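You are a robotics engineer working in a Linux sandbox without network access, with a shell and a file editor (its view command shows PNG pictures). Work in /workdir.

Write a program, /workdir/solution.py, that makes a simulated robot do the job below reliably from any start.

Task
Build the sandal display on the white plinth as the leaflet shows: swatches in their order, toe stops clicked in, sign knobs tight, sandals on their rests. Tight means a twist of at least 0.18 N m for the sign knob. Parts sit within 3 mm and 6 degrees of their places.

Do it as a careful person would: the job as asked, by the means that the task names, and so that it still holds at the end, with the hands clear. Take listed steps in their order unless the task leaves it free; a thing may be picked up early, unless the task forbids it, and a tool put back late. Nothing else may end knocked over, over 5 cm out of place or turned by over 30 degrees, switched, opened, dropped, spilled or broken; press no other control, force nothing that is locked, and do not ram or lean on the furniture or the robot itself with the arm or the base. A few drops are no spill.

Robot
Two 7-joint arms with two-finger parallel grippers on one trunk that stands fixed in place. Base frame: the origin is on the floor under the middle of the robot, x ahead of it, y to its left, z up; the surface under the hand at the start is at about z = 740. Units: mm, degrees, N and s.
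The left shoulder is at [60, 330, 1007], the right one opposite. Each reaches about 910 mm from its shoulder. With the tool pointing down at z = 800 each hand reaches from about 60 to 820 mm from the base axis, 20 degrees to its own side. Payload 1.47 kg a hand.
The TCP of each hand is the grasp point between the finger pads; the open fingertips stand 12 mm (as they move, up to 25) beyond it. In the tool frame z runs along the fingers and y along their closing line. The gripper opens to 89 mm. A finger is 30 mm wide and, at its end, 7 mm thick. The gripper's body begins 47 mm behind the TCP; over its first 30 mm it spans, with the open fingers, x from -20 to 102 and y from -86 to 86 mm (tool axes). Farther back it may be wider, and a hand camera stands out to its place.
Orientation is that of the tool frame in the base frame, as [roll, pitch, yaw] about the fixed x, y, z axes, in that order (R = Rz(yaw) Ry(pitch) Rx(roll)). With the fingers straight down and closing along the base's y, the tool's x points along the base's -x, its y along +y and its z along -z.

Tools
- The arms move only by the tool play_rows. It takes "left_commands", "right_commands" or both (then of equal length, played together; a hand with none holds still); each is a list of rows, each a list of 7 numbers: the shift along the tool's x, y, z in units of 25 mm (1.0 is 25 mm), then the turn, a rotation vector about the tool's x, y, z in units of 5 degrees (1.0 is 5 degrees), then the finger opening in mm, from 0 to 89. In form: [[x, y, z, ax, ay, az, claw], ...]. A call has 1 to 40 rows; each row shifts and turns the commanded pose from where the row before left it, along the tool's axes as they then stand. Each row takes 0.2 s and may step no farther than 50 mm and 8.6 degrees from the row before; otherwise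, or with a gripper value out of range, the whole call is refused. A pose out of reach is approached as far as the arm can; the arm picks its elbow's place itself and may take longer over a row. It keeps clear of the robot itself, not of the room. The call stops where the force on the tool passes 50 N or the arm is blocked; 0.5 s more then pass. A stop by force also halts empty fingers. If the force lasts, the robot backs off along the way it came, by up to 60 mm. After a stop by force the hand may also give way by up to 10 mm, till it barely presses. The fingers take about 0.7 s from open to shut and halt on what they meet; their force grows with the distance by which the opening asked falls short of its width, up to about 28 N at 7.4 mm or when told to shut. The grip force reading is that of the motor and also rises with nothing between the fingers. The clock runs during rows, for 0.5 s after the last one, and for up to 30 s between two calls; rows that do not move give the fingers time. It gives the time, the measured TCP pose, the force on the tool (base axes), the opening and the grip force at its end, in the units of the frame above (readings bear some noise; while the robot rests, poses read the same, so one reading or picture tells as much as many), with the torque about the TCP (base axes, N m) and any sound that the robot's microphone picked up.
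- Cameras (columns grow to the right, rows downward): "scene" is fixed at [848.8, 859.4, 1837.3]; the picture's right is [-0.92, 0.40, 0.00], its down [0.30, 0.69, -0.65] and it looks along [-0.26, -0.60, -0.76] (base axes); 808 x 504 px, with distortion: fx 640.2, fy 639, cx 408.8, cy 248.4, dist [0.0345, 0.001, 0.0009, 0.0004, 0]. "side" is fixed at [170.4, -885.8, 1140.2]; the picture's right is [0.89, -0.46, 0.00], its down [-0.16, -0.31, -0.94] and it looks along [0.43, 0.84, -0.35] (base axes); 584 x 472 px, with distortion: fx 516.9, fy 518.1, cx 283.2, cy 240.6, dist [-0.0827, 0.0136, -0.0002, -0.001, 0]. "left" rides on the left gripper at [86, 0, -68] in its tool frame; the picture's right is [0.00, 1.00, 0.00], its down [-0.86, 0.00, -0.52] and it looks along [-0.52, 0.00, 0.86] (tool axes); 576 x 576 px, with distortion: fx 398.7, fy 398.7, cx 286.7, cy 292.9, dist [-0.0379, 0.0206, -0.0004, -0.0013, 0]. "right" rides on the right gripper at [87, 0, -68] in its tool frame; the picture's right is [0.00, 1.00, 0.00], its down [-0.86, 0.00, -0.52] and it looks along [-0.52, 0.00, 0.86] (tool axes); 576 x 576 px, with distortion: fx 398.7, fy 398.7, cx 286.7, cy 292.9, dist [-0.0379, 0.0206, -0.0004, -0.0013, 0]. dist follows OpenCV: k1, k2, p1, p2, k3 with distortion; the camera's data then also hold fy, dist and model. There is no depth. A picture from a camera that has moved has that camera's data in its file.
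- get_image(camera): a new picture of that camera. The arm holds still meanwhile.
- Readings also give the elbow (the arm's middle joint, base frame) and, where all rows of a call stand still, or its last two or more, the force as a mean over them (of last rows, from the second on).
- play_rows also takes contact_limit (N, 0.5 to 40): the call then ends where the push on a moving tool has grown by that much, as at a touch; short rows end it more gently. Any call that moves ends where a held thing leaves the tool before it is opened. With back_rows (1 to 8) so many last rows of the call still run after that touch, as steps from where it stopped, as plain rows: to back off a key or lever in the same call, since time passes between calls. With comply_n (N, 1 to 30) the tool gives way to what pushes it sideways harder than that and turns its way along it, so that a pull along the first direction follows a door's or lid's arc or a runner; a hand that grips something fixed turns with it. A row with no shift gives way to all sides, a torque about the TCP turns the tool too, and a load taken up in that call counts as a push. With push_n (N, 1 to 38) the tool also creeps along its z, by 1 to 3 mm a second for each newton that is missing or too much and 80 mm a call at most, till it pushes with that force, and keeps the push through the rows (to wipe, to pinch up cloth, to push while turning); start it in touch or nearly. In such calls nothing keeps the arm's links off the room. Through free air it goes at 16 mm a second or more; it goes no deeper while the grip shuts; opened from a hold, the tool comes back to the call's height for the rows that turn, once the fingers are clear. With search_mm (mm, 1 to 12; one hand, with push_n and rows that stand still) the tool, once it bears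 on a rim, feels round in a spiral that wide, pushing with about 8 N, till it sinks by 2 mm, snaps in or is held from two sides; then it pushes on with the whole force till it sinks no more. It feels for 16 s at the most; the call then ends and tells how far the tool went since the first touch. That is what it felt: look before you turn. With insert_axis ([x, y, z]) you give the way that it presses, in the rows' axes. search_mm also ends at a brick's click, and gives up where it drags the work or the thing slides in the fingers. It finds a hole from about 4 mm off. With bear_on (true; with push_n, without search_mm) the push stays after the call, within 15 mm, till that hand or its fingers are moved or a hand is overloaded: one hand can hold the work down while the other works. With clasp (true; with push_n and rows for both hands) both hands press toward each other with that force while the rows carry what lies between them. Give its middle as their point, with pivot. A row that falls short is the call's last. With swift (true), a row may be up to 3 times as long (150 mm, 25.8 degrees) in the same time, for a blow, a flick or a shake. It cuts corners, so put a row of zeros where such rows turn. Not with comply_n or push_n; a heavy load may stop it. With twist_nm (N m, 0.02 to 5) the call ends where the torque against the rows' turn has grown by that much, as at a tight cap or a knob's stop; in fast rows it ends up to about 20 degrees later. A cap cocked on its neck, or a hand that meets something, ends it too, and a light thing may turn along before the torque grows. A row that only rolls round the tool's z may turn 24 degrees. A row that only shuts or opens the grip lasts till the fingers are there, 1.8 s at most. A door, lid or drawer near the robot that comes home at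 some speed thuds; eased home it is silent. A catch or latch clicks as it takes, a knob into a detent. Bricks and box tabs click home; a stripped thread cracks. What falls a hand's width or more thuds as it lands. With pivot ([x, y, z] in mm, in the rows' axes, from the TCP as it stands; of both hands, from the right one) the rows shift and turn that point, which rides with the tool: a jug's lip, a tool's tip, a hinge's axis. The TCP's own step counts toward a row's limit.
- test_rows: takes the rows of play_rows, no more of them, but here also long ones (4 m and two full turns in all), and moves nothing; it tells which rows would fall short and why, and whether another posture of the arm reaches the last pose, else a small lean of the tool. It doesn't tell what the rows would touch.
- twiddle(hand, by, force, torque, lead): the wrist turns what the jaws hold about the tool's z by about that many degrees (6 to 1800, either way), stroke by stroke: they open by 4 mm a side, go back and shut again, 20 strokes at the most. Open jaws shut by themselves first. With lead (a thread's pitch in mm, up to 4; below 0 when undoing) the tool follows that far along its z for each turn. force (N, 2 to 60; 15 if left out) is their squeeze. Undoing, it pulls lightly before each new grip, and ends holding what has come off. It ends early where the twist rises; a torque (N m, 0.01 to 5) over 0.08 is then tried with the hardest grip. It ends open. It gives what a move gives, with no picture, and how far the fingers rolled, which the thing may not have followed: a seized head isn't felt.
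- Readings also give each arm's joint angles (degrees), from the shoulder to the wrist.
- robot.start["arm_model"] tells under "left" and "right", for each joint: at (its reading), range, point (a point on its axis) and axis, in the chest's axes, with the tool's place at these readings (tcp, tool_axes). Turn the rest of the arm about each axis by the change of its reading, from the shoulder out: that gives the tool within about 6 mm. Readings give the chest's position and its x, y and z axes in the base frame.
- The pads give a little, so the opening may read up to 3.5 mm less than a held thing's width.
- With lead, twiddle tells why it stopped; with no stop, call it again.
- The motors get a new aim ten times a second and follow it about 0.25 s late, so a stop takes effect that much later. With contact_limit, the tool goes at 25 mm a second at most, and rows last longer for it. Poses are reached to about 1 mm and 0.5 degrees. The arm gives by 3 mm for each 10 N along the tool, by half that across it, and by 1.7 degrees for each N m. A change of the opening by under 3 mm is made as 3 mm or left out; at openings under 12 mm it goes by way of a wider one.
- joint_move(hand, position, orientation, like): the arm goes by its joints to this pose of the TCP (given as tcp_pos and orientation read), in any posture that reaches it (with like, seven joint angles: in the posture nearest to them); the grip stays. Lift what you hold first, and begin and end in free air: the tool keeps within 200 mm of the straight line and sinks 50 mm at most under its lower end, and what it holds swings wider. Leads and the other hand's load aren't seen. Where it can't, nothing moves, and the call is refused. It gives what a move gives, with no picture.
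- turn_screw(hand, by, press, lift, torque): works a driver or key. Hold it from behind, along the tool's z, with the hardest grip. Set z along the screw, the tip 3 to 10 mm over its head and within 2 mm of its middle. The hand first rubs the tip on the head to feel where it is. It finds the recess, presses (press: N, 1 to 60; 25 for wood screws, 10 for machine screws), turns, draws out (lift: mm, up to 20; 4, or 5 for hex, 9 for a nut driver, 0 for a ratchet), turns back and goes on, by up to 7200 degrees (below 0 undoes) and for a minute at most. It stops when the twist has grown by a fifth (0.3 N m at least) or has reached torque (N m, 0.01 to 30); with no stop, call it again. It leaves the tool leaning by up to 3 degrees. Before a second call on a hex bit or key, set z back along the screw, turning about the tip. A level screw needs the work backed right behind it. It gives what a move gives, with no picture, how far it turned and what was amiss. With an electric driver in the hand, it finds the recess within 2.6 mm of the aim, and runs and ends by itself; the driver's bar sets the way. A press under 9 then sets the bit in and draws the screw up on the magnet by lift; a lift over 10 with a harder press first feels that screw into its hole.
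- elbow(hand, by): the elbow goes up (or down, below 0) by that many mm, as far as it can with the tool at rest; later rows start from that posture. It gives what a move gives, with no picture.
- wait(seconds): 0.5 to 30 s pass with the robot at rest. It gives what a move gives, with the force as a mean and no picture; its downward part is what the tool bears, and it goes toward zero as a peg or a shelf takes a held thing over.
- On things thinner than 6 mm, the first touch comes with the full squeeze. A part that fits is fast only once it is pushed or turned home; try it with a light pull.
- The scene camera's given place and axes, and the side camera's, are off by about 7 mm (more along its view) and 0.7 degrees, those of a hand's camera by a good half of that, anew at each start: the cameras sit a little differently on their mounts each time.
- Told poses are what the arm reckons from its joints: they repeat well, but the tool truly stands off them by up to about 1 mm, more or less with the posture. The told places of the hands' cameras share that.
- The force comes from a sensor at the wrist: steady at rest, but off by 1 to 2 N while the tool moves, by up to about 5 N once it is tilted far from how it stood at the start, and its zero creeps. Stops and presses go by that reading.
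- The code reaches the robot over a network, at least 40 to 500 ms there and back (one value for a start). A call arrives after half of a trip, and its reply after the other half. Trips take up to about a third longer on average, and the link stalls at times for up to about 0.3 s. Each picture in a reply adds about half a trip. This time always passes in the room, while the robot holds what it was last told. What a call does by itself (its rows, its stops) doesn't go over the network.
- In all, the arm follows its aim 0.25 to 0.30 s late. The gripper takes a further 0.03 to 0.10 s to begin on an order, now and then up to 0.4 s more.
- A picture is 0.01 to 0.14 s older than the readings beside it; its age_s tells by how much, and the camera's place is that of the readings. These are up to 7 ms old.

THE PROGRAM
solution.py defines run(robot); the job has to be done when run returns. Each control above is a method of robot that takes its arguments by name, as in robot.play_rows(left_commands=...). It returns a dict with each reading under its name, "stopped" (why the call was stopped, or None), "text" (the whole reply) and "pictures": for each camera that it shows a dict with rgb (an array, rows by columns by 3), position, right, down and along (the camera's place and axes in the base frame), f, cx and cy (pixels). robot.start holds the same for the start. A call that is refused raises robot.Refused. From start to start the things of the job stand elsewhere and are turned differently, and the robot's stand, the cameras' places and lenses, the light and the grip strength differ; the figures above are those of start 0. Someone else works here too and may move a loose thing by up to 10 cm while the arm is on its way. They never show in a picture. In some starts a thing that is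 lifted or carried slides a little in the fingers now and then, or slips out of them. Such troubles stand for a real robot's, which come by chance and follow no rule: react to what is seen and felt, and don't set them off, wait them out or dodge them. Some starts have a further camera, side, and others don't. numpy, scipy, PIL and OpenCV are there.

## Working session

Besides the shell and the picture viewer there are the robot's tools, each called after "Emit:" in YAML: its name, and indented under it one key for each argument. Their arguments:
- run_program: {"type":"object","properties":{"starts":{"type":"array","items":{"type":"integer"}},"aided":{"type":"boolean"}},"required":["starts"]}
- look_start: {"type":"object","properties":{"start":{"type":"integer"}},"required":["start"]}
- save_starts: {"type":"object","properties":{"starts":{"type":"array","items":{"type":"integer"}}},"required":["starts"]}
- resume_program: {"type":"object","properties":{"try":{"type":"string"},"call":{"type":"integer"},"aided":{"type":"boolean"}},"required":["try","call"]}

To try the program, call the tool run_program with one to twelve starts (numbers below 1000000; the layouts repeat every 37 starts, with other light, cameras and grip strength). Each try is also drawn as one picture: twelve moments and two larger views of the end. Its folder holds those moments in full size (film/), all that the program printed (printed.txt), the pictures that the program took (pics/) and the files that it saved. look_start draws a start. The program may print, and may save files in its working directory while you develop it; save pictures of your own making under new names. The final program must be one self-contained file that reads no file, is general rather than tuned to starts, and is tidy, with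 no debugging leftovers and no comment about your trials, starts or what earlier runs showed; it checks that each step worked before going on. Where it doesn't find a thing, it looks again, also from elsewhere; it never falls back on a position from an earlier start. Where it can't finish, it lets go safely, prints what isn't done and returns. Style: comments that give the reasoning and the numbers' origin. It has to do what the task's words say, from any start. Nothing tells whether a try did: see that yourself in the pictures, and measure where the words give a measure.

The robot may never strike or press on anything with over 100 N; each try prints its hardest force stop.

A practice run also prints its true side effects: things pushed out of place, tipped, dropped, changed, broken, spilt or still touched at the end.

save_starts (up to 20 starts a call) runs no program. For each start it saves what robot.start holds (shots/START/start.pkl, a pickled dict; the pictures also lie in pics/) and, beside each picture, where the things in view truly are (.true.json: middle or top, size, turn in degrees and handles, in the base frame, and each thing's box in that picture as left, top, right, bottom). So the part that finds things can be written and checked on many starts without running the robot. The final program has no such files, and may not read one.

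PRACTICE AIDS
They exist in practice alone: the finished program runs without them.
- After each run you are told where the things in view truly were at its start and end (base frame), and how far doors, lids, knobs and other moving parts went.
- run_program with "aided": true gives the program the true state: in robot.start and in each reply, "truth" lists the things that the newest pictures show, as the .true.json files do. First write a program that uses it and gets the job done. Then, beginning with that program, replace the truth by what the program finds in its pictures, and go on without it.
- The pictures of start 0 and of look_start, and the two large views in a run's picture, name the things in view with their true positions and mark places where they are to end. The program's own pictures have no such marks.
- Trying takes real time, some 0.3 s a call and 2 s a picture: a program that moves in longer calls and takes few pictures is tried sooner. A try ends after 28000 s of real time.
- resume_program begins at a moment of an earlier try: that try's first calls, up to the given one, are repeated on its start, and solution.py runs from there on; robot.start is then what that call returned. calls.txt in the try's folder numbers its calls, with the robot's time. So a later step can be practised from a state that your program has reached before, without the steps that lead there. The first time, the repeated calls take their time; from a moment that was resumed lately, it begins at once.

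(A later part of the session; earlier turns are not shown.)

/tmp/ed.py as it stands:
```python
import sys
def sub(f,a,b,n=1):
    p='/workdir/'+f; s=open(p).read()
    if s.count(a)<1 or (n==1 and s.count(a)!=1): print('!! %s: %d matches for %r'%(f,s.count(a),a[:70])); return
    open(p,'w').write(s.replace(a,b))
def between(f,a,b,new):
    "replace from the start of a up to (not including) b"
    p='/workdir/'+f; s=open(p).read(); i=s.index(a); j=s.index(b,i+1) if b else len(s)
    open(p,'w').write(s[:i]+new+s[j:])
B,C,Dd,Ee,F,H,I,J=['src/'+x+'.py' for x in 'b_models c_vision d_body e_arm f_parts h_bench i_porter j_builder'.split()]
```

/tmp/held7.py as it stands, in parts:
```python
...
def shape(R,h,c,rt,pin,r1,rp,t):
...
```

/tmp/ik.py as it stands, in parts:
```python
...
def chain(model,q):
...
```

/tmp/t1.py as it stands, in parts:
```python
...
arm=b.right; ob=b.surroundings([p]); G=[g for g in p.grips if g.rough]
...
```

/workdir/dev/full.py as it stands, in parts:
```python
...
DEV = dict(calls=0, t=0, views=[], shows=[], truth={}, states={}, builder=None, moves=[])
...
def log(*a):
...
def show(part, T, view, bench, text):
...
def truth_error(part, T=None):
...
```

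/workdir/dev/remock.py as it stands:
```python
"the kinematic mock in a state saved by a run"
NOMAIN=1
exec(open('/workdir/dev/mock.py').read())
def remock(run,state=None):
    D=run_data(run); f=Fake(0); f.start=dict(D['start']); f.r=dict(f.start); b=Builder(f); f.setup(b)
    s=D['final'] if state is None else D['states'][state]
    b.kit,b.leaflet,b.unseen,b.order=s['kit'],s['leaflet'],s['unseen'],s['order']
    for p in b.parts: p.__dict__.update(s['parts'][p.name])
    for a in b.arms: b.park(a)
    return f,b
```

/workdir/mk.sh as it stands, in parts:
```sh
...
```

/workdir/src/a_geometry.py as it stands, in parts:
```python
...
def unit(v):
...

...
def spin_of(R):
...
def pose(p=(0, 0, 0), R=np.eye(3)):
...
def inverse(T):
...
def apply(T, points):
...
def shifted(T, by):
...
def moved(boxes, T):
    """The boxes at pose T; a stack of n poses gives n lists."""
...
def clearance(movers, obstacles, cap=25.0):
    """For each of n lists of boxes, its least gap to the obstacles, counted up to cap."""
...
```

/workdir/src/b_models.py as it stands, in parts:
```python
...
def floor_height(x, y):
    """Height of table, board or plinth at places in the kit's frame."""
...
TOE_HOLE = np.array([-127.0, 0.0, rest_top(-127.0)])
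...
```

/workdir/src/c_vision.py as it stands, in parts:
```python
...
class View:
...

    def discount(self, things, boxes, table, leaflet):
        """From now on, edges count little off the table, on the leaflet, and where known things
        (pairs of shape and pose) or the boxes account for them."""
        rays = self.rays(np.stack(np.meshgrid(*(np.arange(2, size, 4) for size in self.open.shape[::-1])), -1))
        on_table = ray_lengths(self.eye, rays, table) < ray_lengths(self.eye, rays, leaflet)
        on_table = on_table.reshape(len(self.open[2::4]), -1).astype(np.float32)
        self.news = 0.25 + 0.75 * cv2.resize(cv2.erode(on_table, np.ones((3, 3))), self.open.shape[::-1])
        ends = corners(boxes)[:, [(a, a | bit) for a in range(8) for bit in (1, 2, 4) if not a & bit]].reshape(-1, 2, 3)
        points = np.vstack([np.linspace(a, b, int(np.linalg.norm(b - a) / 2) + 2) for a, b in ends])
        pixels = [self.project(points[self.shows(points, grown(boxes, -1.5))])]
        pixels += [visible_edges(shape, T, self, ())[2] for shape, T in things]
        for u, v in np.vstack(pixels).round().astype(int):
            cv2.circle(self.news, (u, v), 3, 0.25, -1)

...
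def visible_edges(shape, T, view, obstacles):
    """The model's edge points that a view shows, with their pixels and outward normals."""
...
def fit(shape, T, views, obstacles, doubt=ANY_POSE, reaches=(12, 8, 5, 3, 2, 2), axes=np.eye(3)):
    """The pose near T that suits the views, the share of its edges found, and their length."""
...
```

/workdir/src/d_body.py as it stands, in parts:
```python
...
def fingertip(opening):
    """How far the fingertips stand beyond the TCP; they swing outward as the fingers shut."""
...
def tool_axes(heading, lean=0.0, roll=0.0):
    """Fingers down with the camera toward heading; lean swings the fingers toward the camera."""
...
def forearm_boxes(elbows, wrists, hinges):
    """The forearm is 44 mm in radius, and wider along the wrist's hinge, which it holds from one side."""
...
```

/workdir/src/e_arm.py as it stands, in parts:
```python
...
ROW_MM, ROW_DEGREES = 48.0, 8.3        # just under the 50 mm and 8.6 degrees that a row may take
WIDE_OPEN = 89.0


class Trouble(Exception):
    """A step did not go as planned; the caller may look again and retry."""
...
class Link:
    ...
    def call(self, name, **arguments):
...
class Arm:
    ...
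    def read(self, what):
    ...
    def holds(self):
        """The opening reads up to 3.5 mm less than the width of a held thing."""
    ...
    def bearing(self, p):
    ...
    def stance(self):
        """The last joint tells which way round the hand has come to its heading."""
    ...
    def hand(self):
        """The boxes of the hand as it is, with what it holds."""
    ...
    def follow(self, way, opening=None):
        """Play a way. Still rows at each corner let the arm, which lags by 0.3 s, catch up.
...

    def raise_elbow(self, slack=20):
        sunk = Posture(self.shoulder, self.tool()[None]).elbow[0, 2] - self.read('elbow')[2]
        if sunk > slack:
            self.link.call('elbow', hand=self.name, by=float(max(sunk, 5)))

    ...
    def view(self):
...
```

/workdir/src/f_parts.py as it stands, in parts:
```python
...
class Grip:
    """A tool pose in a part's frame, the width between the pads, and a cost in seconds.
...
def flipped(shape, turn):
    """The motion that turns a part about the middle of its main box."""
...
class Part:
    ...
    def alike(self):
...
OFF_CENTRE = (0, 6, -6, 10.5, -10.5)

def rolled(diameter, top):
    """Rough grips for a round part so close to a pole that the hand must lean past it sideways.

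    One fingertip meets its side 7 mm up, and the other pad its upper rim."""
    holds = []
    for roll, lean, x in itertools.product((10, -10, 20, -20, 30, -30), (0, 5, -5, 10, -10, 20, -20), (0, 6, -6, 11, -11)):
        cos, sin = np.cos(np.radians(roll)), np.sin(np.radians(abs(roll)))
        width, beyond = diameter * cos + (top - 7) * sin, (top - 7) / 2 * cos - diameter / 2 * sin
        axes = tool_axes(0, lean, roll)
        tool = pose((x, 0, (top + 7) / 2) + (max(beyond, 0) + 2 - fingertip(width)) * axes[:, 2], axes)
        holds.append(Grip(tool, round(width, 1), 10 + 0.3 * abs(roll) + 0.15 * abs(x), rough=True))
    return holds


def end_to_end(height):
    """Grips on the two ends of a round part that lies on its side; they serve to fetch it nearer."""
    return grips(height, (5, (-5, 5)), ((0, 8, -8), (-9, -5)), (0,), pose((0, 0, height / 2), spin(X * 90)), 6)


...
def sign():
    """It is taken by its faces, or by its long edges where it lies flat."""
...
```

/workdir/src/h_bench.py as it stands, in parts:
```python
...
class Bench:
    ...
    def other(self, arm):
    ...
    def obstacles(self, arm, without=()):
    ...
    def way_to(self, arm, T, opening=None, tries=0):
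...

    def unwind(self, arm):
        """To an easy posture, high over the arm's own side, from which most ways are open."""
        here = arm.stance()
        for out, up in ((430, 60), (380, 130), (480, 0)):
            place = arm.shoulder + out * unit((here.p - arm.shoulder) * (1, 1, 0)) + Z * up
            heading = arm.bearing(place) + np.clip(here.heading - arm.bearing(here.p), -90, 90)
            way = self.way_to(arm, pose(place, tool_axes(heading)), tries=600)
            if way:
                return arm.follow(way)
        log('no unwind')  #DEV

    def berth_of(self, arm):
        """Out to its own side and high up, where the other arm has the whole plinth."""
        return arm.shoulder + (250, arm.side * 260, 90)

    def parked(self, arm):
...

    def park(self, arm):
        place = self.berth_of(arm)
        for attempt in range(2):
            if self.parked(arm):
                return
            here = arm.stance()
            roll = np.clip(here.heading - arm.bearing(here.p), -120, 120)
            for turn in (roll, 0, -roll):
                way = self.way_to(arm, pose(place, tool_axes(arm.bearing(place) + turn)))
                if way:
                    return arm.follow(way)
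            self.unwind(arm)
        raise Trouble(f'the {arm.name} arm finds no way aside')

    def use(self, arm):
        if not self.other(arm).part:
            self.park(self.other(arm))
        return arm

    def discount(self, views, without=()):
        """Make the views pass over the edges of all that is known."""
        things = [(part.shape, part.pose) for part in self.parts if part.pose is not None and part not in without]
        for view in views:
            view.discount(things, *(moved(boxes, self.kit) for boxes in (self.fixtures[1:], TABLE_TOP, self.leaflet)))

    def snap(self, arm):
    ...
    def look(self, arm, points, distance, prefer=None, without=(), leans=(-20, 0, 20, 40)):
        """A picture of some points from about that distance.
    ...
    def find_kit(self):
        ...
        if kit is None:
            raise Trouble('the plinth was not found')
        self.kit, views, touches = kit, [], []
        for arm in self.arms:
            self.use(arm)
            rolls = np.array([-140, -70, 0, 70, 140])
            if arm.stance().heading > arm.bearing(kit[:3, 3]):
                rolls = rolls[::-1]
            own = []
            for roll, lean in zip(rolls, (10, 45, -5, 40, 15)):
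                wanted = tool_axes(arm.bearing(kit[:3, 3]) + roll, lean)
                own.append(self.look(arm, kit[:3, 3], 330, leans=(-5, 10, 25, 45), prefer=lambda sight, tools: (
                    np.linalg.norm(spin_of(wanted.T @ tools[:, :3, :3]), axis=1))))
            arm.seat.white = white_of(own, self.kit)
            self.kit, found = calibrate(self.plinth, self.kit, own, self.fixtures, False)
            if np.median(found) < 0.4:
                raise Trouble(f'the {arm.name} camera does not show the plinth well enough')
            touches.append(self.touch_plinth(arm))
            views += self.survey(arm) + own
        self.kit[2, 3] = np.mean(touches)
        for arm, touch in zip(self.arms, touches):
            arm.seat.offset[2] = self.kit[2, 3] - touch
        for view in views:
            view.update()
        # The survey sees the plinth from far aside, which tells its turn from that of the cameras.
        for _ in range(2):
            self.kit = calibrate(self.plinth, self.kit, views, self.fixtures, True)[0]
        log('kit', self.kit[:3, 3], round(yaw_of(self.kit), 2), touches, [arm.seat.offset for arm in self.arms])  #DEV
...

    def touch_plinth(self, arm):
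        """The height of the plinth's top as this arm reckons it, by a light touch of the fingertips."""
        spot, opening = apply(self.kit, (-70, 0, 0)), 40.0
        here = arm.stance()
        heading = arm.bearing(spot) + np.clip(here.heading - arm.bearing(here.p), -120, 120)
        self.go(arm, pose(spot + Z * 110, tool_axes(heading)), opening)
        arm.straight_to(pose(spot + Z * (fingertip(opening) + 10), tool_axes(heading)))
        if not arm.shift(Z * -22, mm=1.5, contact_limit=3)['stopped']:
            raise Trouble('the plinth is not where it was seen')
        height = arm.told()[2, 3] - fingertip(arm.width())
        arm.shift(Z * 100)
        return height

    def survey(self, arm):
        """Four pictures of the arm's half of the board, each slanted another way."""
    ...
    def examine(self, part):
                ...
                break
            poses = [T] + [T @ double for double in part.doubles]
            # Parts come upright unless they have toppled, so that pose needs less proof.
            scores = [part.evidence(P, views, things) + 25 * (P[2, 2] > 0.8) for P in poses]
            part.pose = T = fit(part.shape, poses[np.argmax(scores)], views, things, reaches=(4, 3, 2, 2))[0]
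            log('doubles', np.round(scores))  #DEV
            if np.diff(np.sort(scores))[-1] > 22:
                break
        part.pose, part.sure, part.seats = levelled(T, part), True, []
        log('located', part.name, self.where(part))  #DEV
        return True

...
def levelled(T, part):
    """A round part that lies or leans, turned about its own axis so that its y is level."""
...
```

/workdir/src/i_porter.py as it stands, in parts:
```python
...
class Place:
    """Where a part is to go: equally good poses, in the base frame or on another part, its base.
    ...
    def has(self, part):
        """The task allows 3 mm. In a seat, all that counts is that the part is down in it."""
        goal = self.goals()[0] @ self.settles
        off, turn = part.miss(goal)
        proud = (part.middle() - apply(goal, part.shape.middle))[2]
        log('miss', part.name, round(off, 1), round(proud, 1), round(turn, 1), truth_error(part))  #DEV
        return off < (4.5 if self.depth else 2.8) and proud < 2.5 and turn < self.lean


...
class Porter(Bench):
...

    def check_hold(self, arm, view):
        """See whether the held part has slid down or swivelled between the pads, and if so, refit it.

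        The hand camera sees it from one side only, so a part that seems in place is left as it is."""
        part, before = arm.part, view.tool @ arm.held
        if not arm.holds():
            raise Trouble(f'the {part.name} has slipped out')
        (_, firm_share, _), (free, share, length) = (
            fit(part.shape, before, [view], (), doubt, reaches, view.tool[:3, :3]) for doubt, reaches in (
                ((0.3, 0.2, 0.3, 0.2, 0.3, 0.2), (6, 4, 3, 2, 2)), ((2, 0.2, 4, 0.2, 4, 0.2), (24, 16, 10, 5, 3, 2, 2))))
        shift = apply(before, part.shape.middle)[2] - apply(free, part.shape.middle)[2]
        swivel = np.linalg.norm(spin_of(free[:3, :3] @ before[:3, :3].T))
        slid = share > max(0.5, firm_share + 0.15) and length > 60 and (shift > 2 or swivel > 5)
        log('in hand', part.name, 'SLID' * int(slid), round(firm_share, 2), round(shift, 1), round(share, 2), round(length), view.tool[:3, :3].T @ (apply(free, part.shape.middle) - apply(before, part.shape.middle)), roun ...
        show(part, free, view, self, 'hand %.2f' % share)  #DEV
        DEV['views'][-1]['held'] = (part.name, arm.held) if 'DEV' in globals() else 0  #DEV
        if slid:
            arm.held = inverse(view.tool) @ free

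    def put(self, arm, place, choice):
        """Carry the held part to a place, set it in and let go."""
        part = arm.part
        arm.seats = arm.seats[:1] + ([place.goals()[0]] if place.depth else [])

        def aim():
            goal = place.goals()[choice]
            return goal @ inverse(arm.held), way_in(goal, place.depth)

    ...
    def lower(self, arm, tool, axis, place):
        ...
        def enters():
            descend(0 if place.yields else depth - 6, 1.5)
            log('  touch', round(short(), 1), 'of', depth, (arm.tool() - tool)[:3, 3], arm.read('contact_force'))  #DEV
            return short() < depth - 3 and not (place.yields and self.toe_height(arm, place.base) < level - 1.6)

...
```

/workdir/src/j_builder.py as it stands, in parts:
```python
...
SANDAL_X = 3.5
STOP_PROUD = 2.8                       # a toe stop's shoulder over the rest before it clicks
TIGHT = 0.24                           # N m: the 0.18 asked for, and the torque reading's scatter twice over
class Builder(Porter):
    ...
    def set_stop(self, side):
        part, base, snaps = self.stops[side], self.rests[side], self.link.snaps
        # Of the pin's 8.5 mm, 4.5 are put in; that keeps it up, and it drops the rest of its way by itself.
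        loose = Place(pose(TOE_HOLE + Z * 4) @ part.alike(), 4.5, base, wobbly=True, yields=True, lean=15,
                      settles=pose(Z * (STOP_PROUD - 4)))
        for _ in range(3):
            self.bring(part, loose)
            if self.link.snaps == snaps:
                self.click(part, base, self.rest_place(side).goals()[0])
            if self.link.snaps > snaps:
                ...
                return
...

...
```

```bash
cd /workdir; cat > /tmp/e1.py <<'EOF'
exec(open('/tmp/ed.py').read())
# untwist
sub(Ee,"WIDE_OPEN = 89.0\n","WIDE_OPEN = 89.0\nAT_EASE = np.array([-46.0, -25, 0, 117, 0, 86, 0])     # either arm's joints, with the hand out to its own side\n")
sub(Ee,"    def raise_elbow(self, slack=20):",'''    def twisted(self):
        """Rows turn the joints as little as they can, so in time the wrist or the shoulder may come to
        stand flipped. It then soon meets its end, and only a move by the joints turns it back."""
        return np.abs(self.read('joint angles')[[0, 2, 4]]).max() > 125

    def untwist(self, obstacles):
        """Turn all joints evenly to an easy posture, if that way is free; short legs keep the arm to it."""
        angles = np.linspace(self.read('joint angles'), AT_EASE, 21)
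        points, axes, tools = map(np.array, zip(*map(self.chain.at, angles)))
        forearms = forearm_boxes(points[:, 3], points[:, 5], axes[:, 5])[:, None]
        gaps = clearance(np.concatenate([moved(self.hand(), tools), forearms], axis=1), obstacles, 40)
        log('untwist', self.name, angles[0].round(), gaps.min().round())  #DEV
        if self.part or gaps.min() < 35:
            return
        for joints, tool in zip(angles[4::4], tools[4::4]):
            turn = Rotation.from_matrix(tool[:3, :3]).as_euler('xyz', degrees=True)
            with contextlib.suppress(Trouble):         # a leg is refused where the arm would meet the trunk
                self.link.call('joint_move', hand=self.name, position=tool[:3, 3].tolist(), orientation=turn.tolist(),
                               like=joints.tolist())
                continue
            return

    def raise_elbow(self, slack=20):''')
between(H,"    def unwind(self, arm):","    def berth_of(",'''    def unwind(self, arm):
        """To an easy posture, high over the arm's own side, from which most ways are open."""
        here, way = arm.stance(), None
        for out, up in ((430, 60), (380, 130), (480, 0)):
            place = arm.shoulder + out * unit((here.p - arm.shoulder) * (1, 1, 0)) + Z * up
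            heading = arm.bearing(place) + np.clip(here.heading - arm.bearing(here.p), -90, 90)
            way = way or self.way_to(arm, pose(place, tool_axes(heading)), tries=600)
        if way:
            arm.follow(way)
        if not way or arm.twisted():
            arm.untwist(self.obstacles(arm))

''')
between(H,"    def park(self, arm):","    def discount(",'''    def park(self, arm):
        place = self.berth_of(arm)
        for _ in range(3):
            here = arm.stance()
            roll = np.clip(here.heading - arm.bearing(here.p), -120, 120)
            for turn in (roll, 0, -roll):
                way = not self.parked(arm) and self.way_to(arm, pose(place, tool_axes(arm.bearing(place) + turn)))
                if way:
                    arm.follow(way)
            if self.parked(arm):
                if arm.twisted():
                    arm.untwist(self.obstacles(arm))
                return
            self.unwind(arm)
        raise Trouble(f'the {arm.name} arm finds no way aside')

    def use(self, arm):
        """Give an arm the whole table, unless a part is being passed from hand to hand."""
        if not self.other(arm).part:
            self.park(self.other(arm))
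            if arm.twisted() and not arm.part:
                self.park(arm)
        return arm

''')
# check_hold
between(I,"    def check_hold(self, arm, view):","    def put(self",'''    def check_hold(self, arm, view):
        """See whether the held part has slid down or swivelled between the pads, and if so, refit it.

        The hand camera sees it from one side only, so only a change that shows across the line of sight counts."""
        part, before, across = arm.part, view.tool @ arm.held, view.tool[:3, 1]
        if not arm.holds():
            raise Trouble(f'the {part.name} has slipped out')
        down = unit(across * across[2] - Z)
        axes = np.c_[np.cross(across, down), across, down]
        firm_share = fit(part.shape, before, [view], (), (0.3, 0.3, 0.3, 0.3, 0.4, 0.3), (6, 4, 3, 2, 2), axes)[1]
        free, share, length = fit(part.shape, before, [view], (), (0.3, 0.3, 4, 0.3, 3, 0.3), (24, 16, 10, 5, 3, 2, 2), axes)
        sunk = (apply(free, part.shape.middle) - apply(before, part.shape.middle)) @ down
        log('in hand', part.name, round(firm_share, 2), round(share, 2), round(length), 'sunk', round(sunk, 1), round(across @ spin_of(free[:3, :3] @ before[:3, :3].T), 1), truth_error(part, before), truth_error(part, free))  #DEV
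        show(part, free, view, self, 'hand %.2f' % share)  #DEV
        DEV['views'][-1]['held'] = (part.name, arm.held) if 'DEV' in globals() else 0  #DEV
        if length > 60 and share > max(0.5, firm_share + 0.17):
            points = part.shape.points[visible_edges(part.shape, free, view, ())[0]]
            old, new = apply(before, points), apply(free, points)
            shown = np.sqrt((np.cross(new - old, unit(old - view.eye)) ** 2).sum(1).mean())
            if shown > max(1.5 if sunk > 0 else 3, abs(sunk) / 2.3):
                log('  SLID', shown)  #DEV
                arm.held = inverse(view.tool) @ free

''')
# toe stop
sub(J,"STOP_PROUD = 2.8 ","STOP_PROUD = 0.6 ")
sub(J,"""        # Of the pin's 8.5 mm, 4.5 are put in; that keeps it up, and it drops the rest of its way by itself.
        loose = Place(pose(TOE_HOLE + Z * 4) @ part.alike(), 4.5, base, wobbly=True, yields=True, lean=15,
                      settles=pose(Z * (STOP_PROUD - 4)))""","""        # Of the pin's 7.8 mm, 4.5 are put in; that keeps it up, and it drops the rest of its way by itself.
        loose = Place(pose(TOE_HOLE + Z * 3.3) @ part.alike(), 4.5, base, wobbly=True, yields=True, lean=15,
                      settles=pose(Z * (STOP_PROUD - 3.3)))""")
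sub(I,"< level - 1.6)","< level - 1.3)")
sub(I,"and proud < 2.5 and","and proud < np.clip(0.55 * self.depth, 2.5, 4) and")
EOF
python /tmp/e1.py; grep -n "STOP_HEIGHT\|STOP_PROUD" src/*.py; git -C /workdir log 2>/dev/null | head -3; grep -h "  press\|toe \|seated" runs/030_start22[346]/log.txt | grep -A3 -B3 "toe" | cut -c1-160 | head -40
```

```text
src/b_models.py:190:STOP_HEIGHT = 24.4
src/b_models.py:198:    profiles = [(6.4, 0), (6.4, 20), (3.8, STOP_HEIGHT)], [(1.8, -7.8), (2.7, -6.2), (2.7, 0)]
src/b_models.py:200:                 np.vstack([drum(6.4, (0, STOP_HEIGHT)), box((-3, 3), (-3, 3), (-7.8, 0))]), spacing=1.5)
src/j_builder.py:14:STOP_PROUD = 0.6                       # a toe stop's shoulder over the rest before it clicks
src/j_builder.py:97:                      settles=pose(Z * (STOP_PROUD - 3.3)))
src/j_builder.py:136:        top, heel = apply(level, [TOE_HOLE + Z * (STOP_HEIGHT + STOP_PROUD), (90, 0, rest_top(90))])
 421  750   seated 0.1 [-2.7  0.9  0.1] [-0.2  0.5 -0.1]
 439  778   seated 0.0 [0.5 0.6 0. ] [-0.4  0.1  0.9]
 460  809   seated 0.4 [1.4 0.1 0.4] [-0.7  0.2  0.4]
 463  812 ===== 12 left toe stop
 463  812 miss left toe stop 374.6 -47.6 4.3 
 467  819 plan left toe stop left 5.0 grip 12.7 [ 0.   0.  32.4] 0 open 28.7 headings 90 93 way True
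 470  823 confirm left toe stop 0.8 146.32 [-0.1 -1.1  0.1] [ 0.3  0.1 -0. ]
 476  832 gripped left toe stop 13.1 12.7 
 480  837 in hand left toe stop  0.39 -3.7 0.55 102 [ 2.  -0.1 -3.7] 0.3  
 485  843   toe 0.82 [-0.   0.3  0. ]
 487  845   toe 0.8 [ 0.2 -0.4 -0.5]
 487  845   seated 0.0 [ 0.3 -0.   0. ] [ 0.1  0.1 -0.3]
 490  849 confirm left toe stop 0.68 143.99 [-0.2  1.8 -0.2] [-0.4 -0.2 -0.3]
 490  849 miss left toe stop 1.9 -0.2 0.5 
 511  893   press [21.  22.9] [array([ 0.4,  0.6, -5.3]), array([-0. , -0.9,  0.9])] 1 0.0
 520  910 ===== 13 right toe stop
 520  910 miss right toe stop 380.3 -77.7 4.4 
 521  910 plan right toe stop right 0.1 grip 12.7 [ 0.   0.  32.4] 0 open 28.7 headings -60 -62 way True
 524  917 confirm right toe stop 0.74 140.57 [ 0.6  0.2 -0. ] [-0.1  0.2  0.1]
 527  923 gripped right toe stop 12.8 12.7 
 531  928 in hand right toe stop  0.3 -0.5 0.4 97 [-0.7  0.  -0.5] -0.5  
 536  934   toe 0.84 [-0.1  0.   0.1]
 538  936   toe 0.82 [ 0.4 -0.3 -2.2]
 543  942   toe 0.8 [ 0.5 -0.6 -2.9]
 549  949   toe 0.82 [ 0.5 -0.6 -2.7]
 555  956   toe 0.81 [ 0.6 -0.8 -3. ]
 561  963   toe 0.83 [-0.1  0.   0.1]
 561  963   seated 0.3 [-1.7 -0.   0.1] [-0.4  0.5  0.2]
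 564  967 confirm right toe stop 0.74 138.33 [ 0.2 -1.6 -0.1] [ 0.6 -0.3  0.3]
 564  967 miss right toe stop 1.7 -0.1 0.7 
 582  999   press [22.9 24.3] [array([ 1.1,  0.7, -5.9]), array([-0. , -1.6,  1.5])] 1 0.0
 619 1061   seated -0.1 [-0.3 -0.  -0.1] [-0.4  0.9  3.2]
 713 1225   seated 0.8 [-0.5  1.9  0.8] [-0.3  0.   0.7]
--
 347  613   seated 0.3 [ 0.4 -0.8  0.3] [-0.1  0.3  0.4]
 368  645   seated 1.1 [-0.3 -0.2  1.1] [-0.3 -0.2  0.3]
 387  674   seated 0.2 [ 0.4 -0.6  0.2] [-0.6  0.6  3.5]
 390  678 ===== 12 left toe stop
 390  678 miss left toe stop 375.4 -47.2 4.6 
 391  678 plan left toe stop left 1.1 grip 12.7 [ 0.   0.  32.4] 0 open 28.7 headings -30 -26 way True
```

```bash
cd /workdir; cat > /tmp/e2.py <<'EOF'
exec(open('/tmp/ed.py').read())
between(F,"def rolled(diameter, top):","def end_to_end(",'''def rolled(diameter, top):
    """Rough grips for a round part so close to a pole that the hand must lean past it sideways.

    One fingertip meets its side, just high enough to clear the floor, and the other pad its upper rim."""
    holds = []
    for roll, lean, x in itertools.product((10, -10, 20, -20, 30, -30), (0, 5, -5, 10, -10, 20, -20), (0, 6, -6, 11, -11)):
        cos, sin, low = np.cos(np.radians(roll)), np.sin(np.radians(abs(roll))), 8.5 + 0.15 * abs(roll)
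        width, beyond = diameter * cos + (top - low) * sin, (top - low) / 2 * cos - diameter / 2 * sin
        axes = tool_axes(0, lean, roll)
        tool = pose((x, 0, (top + low) / 2) + (abs(beyond) + 2 - fingertip(width)) * axes[:, 2], axes)
        holds.append(Grip(tool, round(width, 1), 10 + 0.3 * abs(roll) + 0.15 * abs(x), rough=True))
    return holds


''')
sub(H,'''            views += self.survey(arm) + own
''','''            # Pictures from as close as at work tell a camera's shift from its turn.
            own += [self.look_at_plinth(arm, (x, 110 * arm.side, 0), 190, roll, 10) for x, roll in ((110, 60), (-100, -60))]
            views += self.survey(arm) + own
''')
sub(H,'''            own = []
            for roll, lean in zip(rolls, (10, 45, -5, 40, 15)):
                wanted = tool_axes(arm.bearing(kit[:3, 3]) + roll, lean)
                own.append(self.look(arm, kit[:3, 3], 330, leans=(-5, 10, 25, 45), prefer=lambda sight, tools: (
                    np.linalg.norm(spin_of(wanted.T @ tools[:, :3, :3]), axis=1))))
''','''            own = [self.look_at_plinth(arm, (0, 0, 0), 330, *turn) for turn in zip(rolls, (10, 45, -5, 40, 15))]
''')
sub(H,'''    def touch_plinth(self, arm):''','''    def look_at_plinth(self, arm, spot, distance, roll, lean):
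        point = apply(self.kit, spot)
        wanted = tool_axes(arm.bearing(point) + roll, lean)
        return self.look(arm, point, distance, leans=(-5, 10, 25, 45), prefer=lambda sight, tools: (
            np.linalg.norm(spin_of(wanted.T @ tools[:, :3, :3]), axis=1)))

    def touch_plinth(self, arm):''')
EOF
python /tmp/e2.py; cat dev/lib.py | head -30; ./mk.sh dev; V=1 timeout 300 python /tmp/t1.py 2>&1 | tail -30
```

```text
"the program's modules, for offline tests"
import glob,json,pickle,sys,os
for f in sorted(glob.glob('/workdir/src/[a-y]_*.py')): exec(compile(open(f).read(),f,'exec'))
np.set_printoptions(suppress=True,precision=2,linewidth=200)
def save(name,rgb): cv2.imwrite('/workdir/v/'+name,np.ascontiguousarray(rgb[...,::-1]))
def sheet(ims,n):
    h=max(i.shape[0] for i in ims); w=max(i.shape[1] for i in ims)
    ims=[np.pad(i,((0,h-i.shape[0]),(0,w-i.shape[1]),(0,0))) for i in ims]
    while len(ims)%n: ims.append(np.zeros_like(ims[0]))
    return np.vstack([np.hstack(ims[i:i+n]) for i in range(0,len(ims),n)])
def label(im,t):
    im=np.ascontiguousarray(im); cv2.putText(im,str(t),(3,14),0,0.45,(255,0,255),1); return im
def old_view(png,opening=89,seat=None):
    c=json.load(open(png[:-4]+'.json')); c['rgb']=cv2.imread(png)[...,::-1].copy()
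    cam=pose(c['position'],np.array([c['right'],c['down'],c['along']]).T)
    return View(c,cam@inverse(CAMERA),opening,seat or Seat())
def overlay(shape,T,view,obst=(),size=400,pad=12,gamma=0.7,dots=True,mask=False):
    "crop round the model with its visible edge points"
    m=Match(shape,T,view,grown(obst,-0.8) if len(obst) else obst,2)
    uv=view.project(apply(T,shape.vertices)); c=(uv.min(0)+uv.max(0))/2; r=min(np.ptp(uv,axis=0).max()/2+pad,300); s=size/(2*r)
    M=np.array([[s,0,size/2-s*c[0]],[0,s,size/2-s*c[1]]])
    im=((view.rgb/255.)**gamma*255).astype(np.uint8)
    if mask: im=im//(2-view.open[...,None])
    im=cv2.warpAffine(im,M,(size,size),flags=cv2.INTER_CUBIC)
    if dots:
      for p,st,o in zip(m.pixels,m.strength,m.offset):
        q=(M[:,:2]@p+M[:,2]); good=st*np.exp(-.5*(o/1.2)**2)>0.35
        cv2.circle(im,(int(q[0]*8),int(q[1]*8)),9,(0,255,0) if good else (255,0,255),-1,cv2.LINE_AA,3)
    return im
def load_run(d):
2934 solution.py
27.2 62 8 13 27 13
27.2 62 5 14 31 14
27.3 70 8 0 5 0
27.3 70 5 0 5 0
261 [(38, False), (38, False), (38, False), (38, False), (38, False), (38, False), (38, False), (38, False), (38, False), (38, False), (45, False), (45, False), (45, False), (45, False), (45, False), (45, False), (45, False), (45, False), (55, False), (55, False), (55, False), (55, False), (55, False), (55, False), (55, False), (65, False), (65, False), (65, False), (78, False), (78, False), (78, False), (90, False), (90, False), (90, False), (90, True), (90, True), (90, True), (90, True), (90, True), (90, True)]
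    miss red swatch 535.4 -8.1 1.9 
    plan red swatch right 25.2 grip 27.2 [ 7.85  7.71 36.6 ] 21 open 43.2 headings -6 -8 way False
    plan red swatch right 31.2 grip 27.2 [11.   -7.71 36.68] 20 open 43.2 headings 18 22 way False
    plan red swatch right 31.3 grip 27.2 [-11.    -7.71  36.68] 20 open 43.2 headings 159 156 way False
    plan red swatch right 31.6 grip 27.2 [11.    7.71 36.68] 20 open 43.2 headings -21 -24 way True
    gripped red swatch 0.0 27.2 
      touch -6.0 of 0.0 [ 0. -0. -6.] [0. 0. 0.]
      seated -6.0 [ 0. -0. -6.] [0. 0. 0.]
    miss red swatch 147.1 8.0 0.1 
    plan red swatch right 2.6 grip 26 [ 0.  0. 38.] 0 open 42.0 headings -15 -15 way True
    gripped red swatch 0.0 26 
      touch 2.0 of 8.0 [ 0. -0.  2.] [0. 0. 0.]
      seated -3.0 [-0.  0. -3.] [0. 0. 0.]
    miss red swatch 0.0 0.0 0.0 
12.626412153244019
```

```bash
cd /workdir; cat > /tmp/e3.py <<'EOF'
exec(open('/tmp/ed.py').read())
between(F,"def rolled(diameter, top):","def end_to_end(",'''def rolled(diameter, top):
    """Rough grips for a round part so close to a pole that the hand must lean past it sideways.

    The lower fingertip meets its side 8 mm up, clear of the floor, and the other pad its upper rim."""
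    holds = []
    for roll, lean, x in itertools.product((10, -10, 15, -15, 20, -20), (0, 5, -5, 10, -10, 20, -20), OFF_CENTRE):
        axes = tool_axes(0, lean, roll)
        lower = axes[:, 1] * -np.sign(axes[2, 1])
        width = diameter * abs(lower[1]) - (top - 8) * lower[2]
        tips = (x, np.sign(lower[1]) * diameter / 2, 8) - lower * width / 2
        holds.append(Grip(pose(tips - fingertip(width) * axes[:, 2], axes), round(2 * width) / 2,
                          10 + 0.3 * abs(roll) + 0.15 * abs(x), rough=True))
    return holds


''')
# a part that has fallen rests on the floor
sub(H,"        part.pose, part.sure, part.seats = levelled(T, part), True, []\n","""        # Pictures tell heights least well, and a part that ends within 2 mm of the floor stands on it.
        x, y, z = apply(inverse(self.kit) @ T, part.shape.vertices).T
        over = (z - floor_height(x, y)).min()
        part.pose, part.sure, part.seats = levelled(shifted(T, Z * -over * (abs(over) < 2)), part), True, []
""")
EOF
python /tmp/e3.py; ./mk.sh dev; V=1 timeout 300 python /tmp/t1.py 2>&1 | tail -16 | cut -c1-150; grep -h "located" runs/030_*/log.txt | grep -o "[a-z]* [a-z]* (array.*" | cut -c1-170 | head -40
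```

```text
2938 solution.py
261 [(38, False), (38, False), (38, False), (38, False), (38, False), (38, False), (38, False), (38, False), (38, False), (38, False), (45, False), (4
    miss red swatch 535.4 -8.1 1.9 
    plan red swatch right 25.3 grip 28.5 [ 8.48  8.28 36.37] 21 open 44.5 headings -6 -8 way False
    plan red swatch right 31.8 grip 28.5 [12.98  8.28 36.37] 21 open 44.5 headings -6 -8 way False
    plan red swatch right 33.7 grip 28.0 [-8.44 -5.95 35.84] 16 open 44.0 headings 164 162 way False
    plan red swatch right 36.2 grip 28.5 [12.98 -8.28 36.37] 21 open 36.5 headings 3 7 way True
    gripped red swatch 0.0 28.5 
      touch -6.0 of 0.0 [ 0.  0. -6.] [0. 0. 0.]
      seated -6.0 [ 0.  0. -6.] [0. 0. 0.]
    miss red swatch 135.7 7.9 0.1 
    plan red swatch right 2.6 grip 26 [ 0.  0. 38.] 0 open 42.0 headings -15 -15 way True
    gripped red swatch 0.0 26 
      touch 2.0 of 8.0 [ 0. -0.  2.] [0. 0. 0.]
      seated -3.0 [-0.  0. -3.] [0. 0. 0.]
    miss red swatch 0.0 0.0 0.0 
15.076403617858887
blue swatch (array([ 204.2, -381.6,  -13.1]), 0.3, 3.1, '{err [-0.3  1.1 -0.4] tilt 0/0 yaw 3/102}')
red swatch (array([ 216. , -436.2,  -12.4]), 90.0, -0.0, '{err [-0.6  0.5 -0.8] tilt 90/90 yaw -0/90}')
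red swatch (array([ 138.5, -267.9,   -3.2]), 90.4, 6.0, '{err [-1.   0.8 -0.5] tilt 90/90 yaw 6/96}')
green swatch (array([ 176. , -222.5,   -3.8]), 0.6, 53.9, '{err [-0.5  1.2 -0.1] tilt 1/0 yaw 54/158}')
black swatch (array([ 119.1, -319.2,   -3.9]), 0.5, 131.0, '{err [-0.4  1.5 -0.2] tilt 0/0 yaw 131/171}')
yellow swatch (array([ 125.4, -411.7,   -3.9]), 0.8, -175.5, '{err [-0.2  1.  -0.2] tilt 1/0 yaw -175/-91}')
ticket holder (array([-183.5, -366.8,  -11.9]), 2.6, -2.4, '{err [-0.  -0.1 -0.3] tilt 3/0 yaw -2/87}')
located ticket (array([-131.6, -113.3,   28. ]), 0.3, 0.4, '{err [-0.2  0.4 -0.4] tilt 0/0 yaw 0/-90}')
short post (array([ 19.2, 407.4,  22.1]), 0.9, 91.1, '{err [-1.3 -1.9  0.1] tilt 1/0 yaw 91/91}')
sign pole (array([113.8, -79.3,   5.2]), 90.1, -147.0, '{err [-0.8  1.4 -1.1] tilt 90/90 yaw -147/-61}')
located sign (array([157.1, 302.3,   8.1]), 1.8, 0.2, '{err [-1.4 -2.  -4. ] tilt 2/0 yaw 0/-90}')
sign knob (array([-87.6, 447.5, -11.7]), 45.2, -90.1, '')
sign knob (array([ -27.3, -449.3,  -15.5]), 11.3, 92.7, '')
left sandal (array([-29.4, 220.2,  13.3]), 0.9, 0.5, '{err [0.5 0.2 0.1] tilt 1/0 yaw 1/-180}')
right sandal (array([ -30. , -219.8,   12.8]), 0.7, -0.4, '{err [-0.   0.5 -0.6] tilt 1/0 yaw -0/-180}')
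blue swatch (array([ -34.9, -463.3,  -11.5]), 83.5, 92.7, '{err [-0.3 -0.  -0.3] tilt 84/90 yaw 93/2}')
blue swatch (array([-106.5,   46.8,   12.8]), 0.3, -3.0, '{err [-0.9  0.   0.6] tilt 0/0 yaw -3/82}')
red swatch (array([  89.6, -455.2,  -12.5]), 1.6, -57.3, '{err [ 0.2  0.2 -0.4] tilt 2/0 yaw -57/28}')
green swatch (array([ 122.3, -196.3,   -4.1]), 2.3, -3.0, '{err [-0.1  0.  -0.9] tilt 2/0 yaw -3/121}')
black swatch (array([ 158.4, -357.6,   -3.5]), 1.0, -132.7, '{err [-0.   0.7 -0.5] tilt 1/0 yaw -133/90}')
yellow swatch (array([ 176.3, -310.7,   -3.7]), 2.1, 173.6, '{err [-0.1 -0.3 -0.7] tilt 2/0 yaw 174/-15}')
ticket holder (array([-142.5, -405.8,   -3.1]), 2.9, 0.4, '{err [ 0.1 -0.5 -0.7] tilt 3/0 yaw 0/-90}')
located sign (array([158.4, 304.5,  12.6]), 0.6, 0.1, '{err [-0.2 -0.1  0.1] tilt 1/0 yaw 0/-90}')
sign knob (array([-178.2,  236.5,  -11.6]), 45.5, 2.6, '')
sign knob (array([ 45.1, 303.1,  -6.4]), 4.1, 29.8, '')
sign knob (array([ -73.5, -392.4,   -8.3]), 4.6, 64.1, '')
left sandal (array([-29.7, 218.9,  13.3]), 0.9, 0.4, '{err [-0.7 -0.5  0. ] tilt 1/0 yaw 0/180}')
right sandal (array([ -29.7, -221. ,   12.9]), 1.5, -0.3, '{err [-0.6 -0.9 -0.7] tilt 2/0 yaw -0/180}')
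blue swatch (array([ 179.6, -453.6,  -12.6]), 2.1, 171.1, '{err [ 0.2  0.6 -0.5] tilt 2/0 yaw 171/13}')
red swatch (array([ 131.7, -412.4,   -3.9]), 1.8, 1.2, '{err [ 0.4  0.8 -0.7] tilt 2/0 yaw 1/12}')
green swatch (array([ 202.6, -401.1,   -8.8]), 26.9, 179.3, '{err [-0.8  0.3 -0.6] tilt 27/26 yaw 179/82}')
black swatch (array([ 224. , -243.9,  -11.7]), 89.5, -179.9, '{err [-0.5  0.4 -0.5] tilt 89/90 yaw -180/-89}')
yellow swatch (array([ 157.5, -190.4,   -3.6]), 0.7, -96.8, '{err [-0.1  0.9 -0.3] tilt 1/0 yaw -97/90}')
ticket holder (array([-142.9, -405.7,   -3.4]), 2.2, -0.1, '{err [ 0.7  0.3 -1.1] tilt 2/0 yaw -0/-90}')
toe stop (array([-141.5, -120.2,   38.3]), 77.4, -96.8, '')
blue swatch (array([ 114.7, -184.7,   -3.4]), 1.8, 104.7, '{err [ 0.5  0.6 -0.2] tilt 2/0 yaw 105/-171}')
red swatch (array([ 223.1, -417.8,  -11.1]), 90.0, -173.8, '{err [ 0.7  0.4 -0.1] tilt 90/90 yaw -174/96}')
green swatch (array([ 110.1, -424.8,   -2.8]), 1.4, 3.3, '{err [0.7 0.5 0.2] tilt 1/0 yaw 3/91}')
black swatch (array([ 212.3, -292.8,  -11.2]), 89.7, -177.4, '{err [-0.  -0.6 -0.1] tilt 90/90 yaw -177/93}')
black swatch (array([-119.8,   59. ,   13.4]), 1.5, 178.2, '{err [-0.8 -0.5  1. ] tilt 1/0 yaw 178/171}')
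```

```bash
cd /workdir; cat > /tmp/e4.py <<'EOF'
exec(open('/tmp/ed.py').read())
between(H,"        # Pictures tell heights least well","        log('located'","""        # Pictures tell heights least well: a part that seems to reach just into the floor stands on it.
        x, y, z = apply(inverse(self.kit) @ T, part.shape.vertices).T
        under = (floor_height(x, y) - z).max()
        part.pose, part.sure, part.seats = levelled(shifted(T, Z * under * (0 < under < 2.5)), part), True, []
""")
EOF
python /tmp/e4.py; grep -n "=====" runs/030_start254/log.txt; ./mk.sh dev 4 030_start254 3; timeout 200 python dev/mock.py 3 2>&1 | tail -5
```

```text
1:   0    0 ===== 0 finding the plinth and the parts, and reading the leaflet
16:  79  138 ===== 1 swatch 1 of 5
45: 149  248 ===== 2 swatch 2 of 5
69: 204  330 ===== 3 swatch 3 of 5
resume at call 204
2940 solution.py
    stroke left 0 160 -160
    stroke right 0 160 -160
3 [495.  -5.] cpu 39 t 653 calls 390 21 blswR reswR grswR blswR yeswR tihoR tihoR tic shpoL lopoR shreL shreR tostL tostR sipoL sipoR sig siknL siknR lesaL risaR
```

Emit:
resume_program:
  try: "030_start254"
  call: 204
  aided: true

```text
start 254: the program ran to its end; ended at 382 s after 35 calls; force stops 0; side effects: none; picture: runs/031_start254/film.png
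truly, at the start (base frame, mm): yellow leather swatch middle [753.0, -145.0, 761.0], turned 90.0 degrees; black leather swatch middle [707.0, -375.0, 761.0], turned -174.0 degrees; green leather swatch middle [728.0, -320.0, 761.0], turned 35.0 degrees; red leather swatch middle [798.0, -203.0, 756.0], turned -68.0 degrees; blue leather swatch middle [805.0, -302.0, 753.0], turned 91.0 degrees; ticket holder middle [814.0, -397.0, 752.0], turned -112.0 degrees; display ticket middle [453.0, 452.0, 773.0], turned -90.0 degrees; short post middle [615.0, 455.0, 787.0], turned 90.0 degrees; shoe rest middle [564.0, 370.0, 781.0], turned -180.0 degrees; sign pole middle [670.0, 455.0, 853.0], turned 90.0 degrees; chalk two-strap sandal middle [565.0, 266.0, 774.0], turned -180.0 degrees; long post middle [615.0, -365.0, 802.0], turned 90.0 degrees; shoe rest middle [564.0, -280.0, 781.0], turned -180.0 degrees; sign pole middle [670.0, -365.0, 853.0], turned 90.0 degrees; chalk two-strap sandal middle [565.0, -175.0, 774.0], turned -180.0 degrees; display sign middle [753.0, 350.0, 777.0], turned -90.0 degrees
truly, at the end (base frame, mm): yellow leather swatch middle [753.0, -145.0, 761.0], turned 90.0 degrees; black leather swatch middle [707.0, -375.0, 761.0], turned -174.0 degrees; green leather swatch middle [562.0, 168.0, 769.0], turned 99.0 degrees; red leather swatch middle [607.0, 168.0, 769.0], turned -3.0 degrees; blue leather swatch middle [653.0, 169.0, 769.0], turned 42.0 degrees; ticket holder middle [814.0, -397.0, 752.0], turned -112.0 degrees; display ticket middle [453.0, 452.0, 773.0], turned -90.0 degrees; short post middle [615.0, 455.0, 787.0], turned 90.0 degrees; shoe rest middle [564.0, 370.0, 781.0], turned -180.0 degrees; sign pole middle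 [670.0, 455.0, 853.0], turned 90.0 degrees; chalk two-strap sandal middle [565.0, 266.0, 774.0], turned -180.0 degrees; long post middle [615.0, -365.0, 802.0], turned 90.0 degrees; shoe rest middle [564.0, -280.0, 781.0], turned -180.0 degrees; sign pole middle [670.0, -365.0, 853.0], turned 90.0 degrees; chalk two-strap sandal middle [565.0, -175.0, 774.0], turned -180.0 degrees; display sign middle [753.0, 350.0, 777.0], turned -90.0 degrees
DONE cpu 5 t 382 calls 239
```

```bash
cd /workdir; cut -c1-220 runs/031_start254/log.txt; tail -40 runs/031_start254/calls.txt | cut -c1-160 | head -20
```

```text
 204    0 ===== 3 swatch 3 of 5
 206  335 untwist right [ -20.    9.  -31.   86. -175.  -86.  144.] 40.0
 219  354 examine green swatch [('green swatch', 0.86, 1), ('green swatch', 0.84, 1)]
 219  354 doubles [216. 179.]
 219  354 located green swatch (array([ 133.6, -365.7,   -3.8]), 0.6, 131.2, '{err [ 0.5 -0.2 -0.4] tilt 1/0 yaw 131/35}')
 219  354 miss green swatch 515.9 -8.0 0.5 {err [ 0.5 -0.2 -0.4] tilt 1/0 yaw 131/35}
 220  354 plan green swatch right 5.7 grip 26 [ 4.4  0.  37.6] 10 open 42.0 headings 109 174 way True
 223  361 confirm green swatch 0.82 239.78 [0.1 0.7 0.2] [ 0.2  0.  -0. ]
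 226  366 gripped green swatch 25.6 26 {err [ 0.6  0.5 -0.1] tilt 1/0 yaw 116/35}
 232  373 in hand green swatch 0.59 0.6 185 sunk -1.3 -0.2 {err [-1.2 -0.1 -0.5] tilt 0/1 yaw 180/99} {err [-1.1  0.1  0.8] tilt 0/1 yaw 180/99}
 235  378   touch 1.7 of 8.0 [-0.7 -0.2  1.7] [0.  0.4 0.2]
 236  380   seated 0.2 [-0.5  0.   0.2] [0.3 0.6 0.3]
 239  382 confirm green swatch 0.78 132.18 [ 0.1 -0.   0.2] [-0.1  0.  -0.1]
 239  382 miss green swatch 0.2 0.2 0.1 {err [-0.  -0.  -0.2] tilt 0/0 yaw 180/99}
200 323.2 s play_rows
201 327.5 s play_rows
202 328.6 s play_rows
203 330.0 s play_rows
204 330.1 s get_image
205 331.1 s test_rows
206 334.8 s play_rows
207 336.2 s joint_move
208 337.7 s joint_move
209 339.2 s joint_move
210 340.7 s joint_move
211 342.2 s joint_move
212 342.3 s test_rows
213 346.3 s play_rows
214 346.3 s get_image
215 346.5 s test_rows
216 349.7 s play_rows
217 350.9 s elbow
218 353.9 s play_rows
219 354.0 s get_image
```

```bash
cd /workdir; ./mk.sh dev
```

```text
2938 solution.py
```

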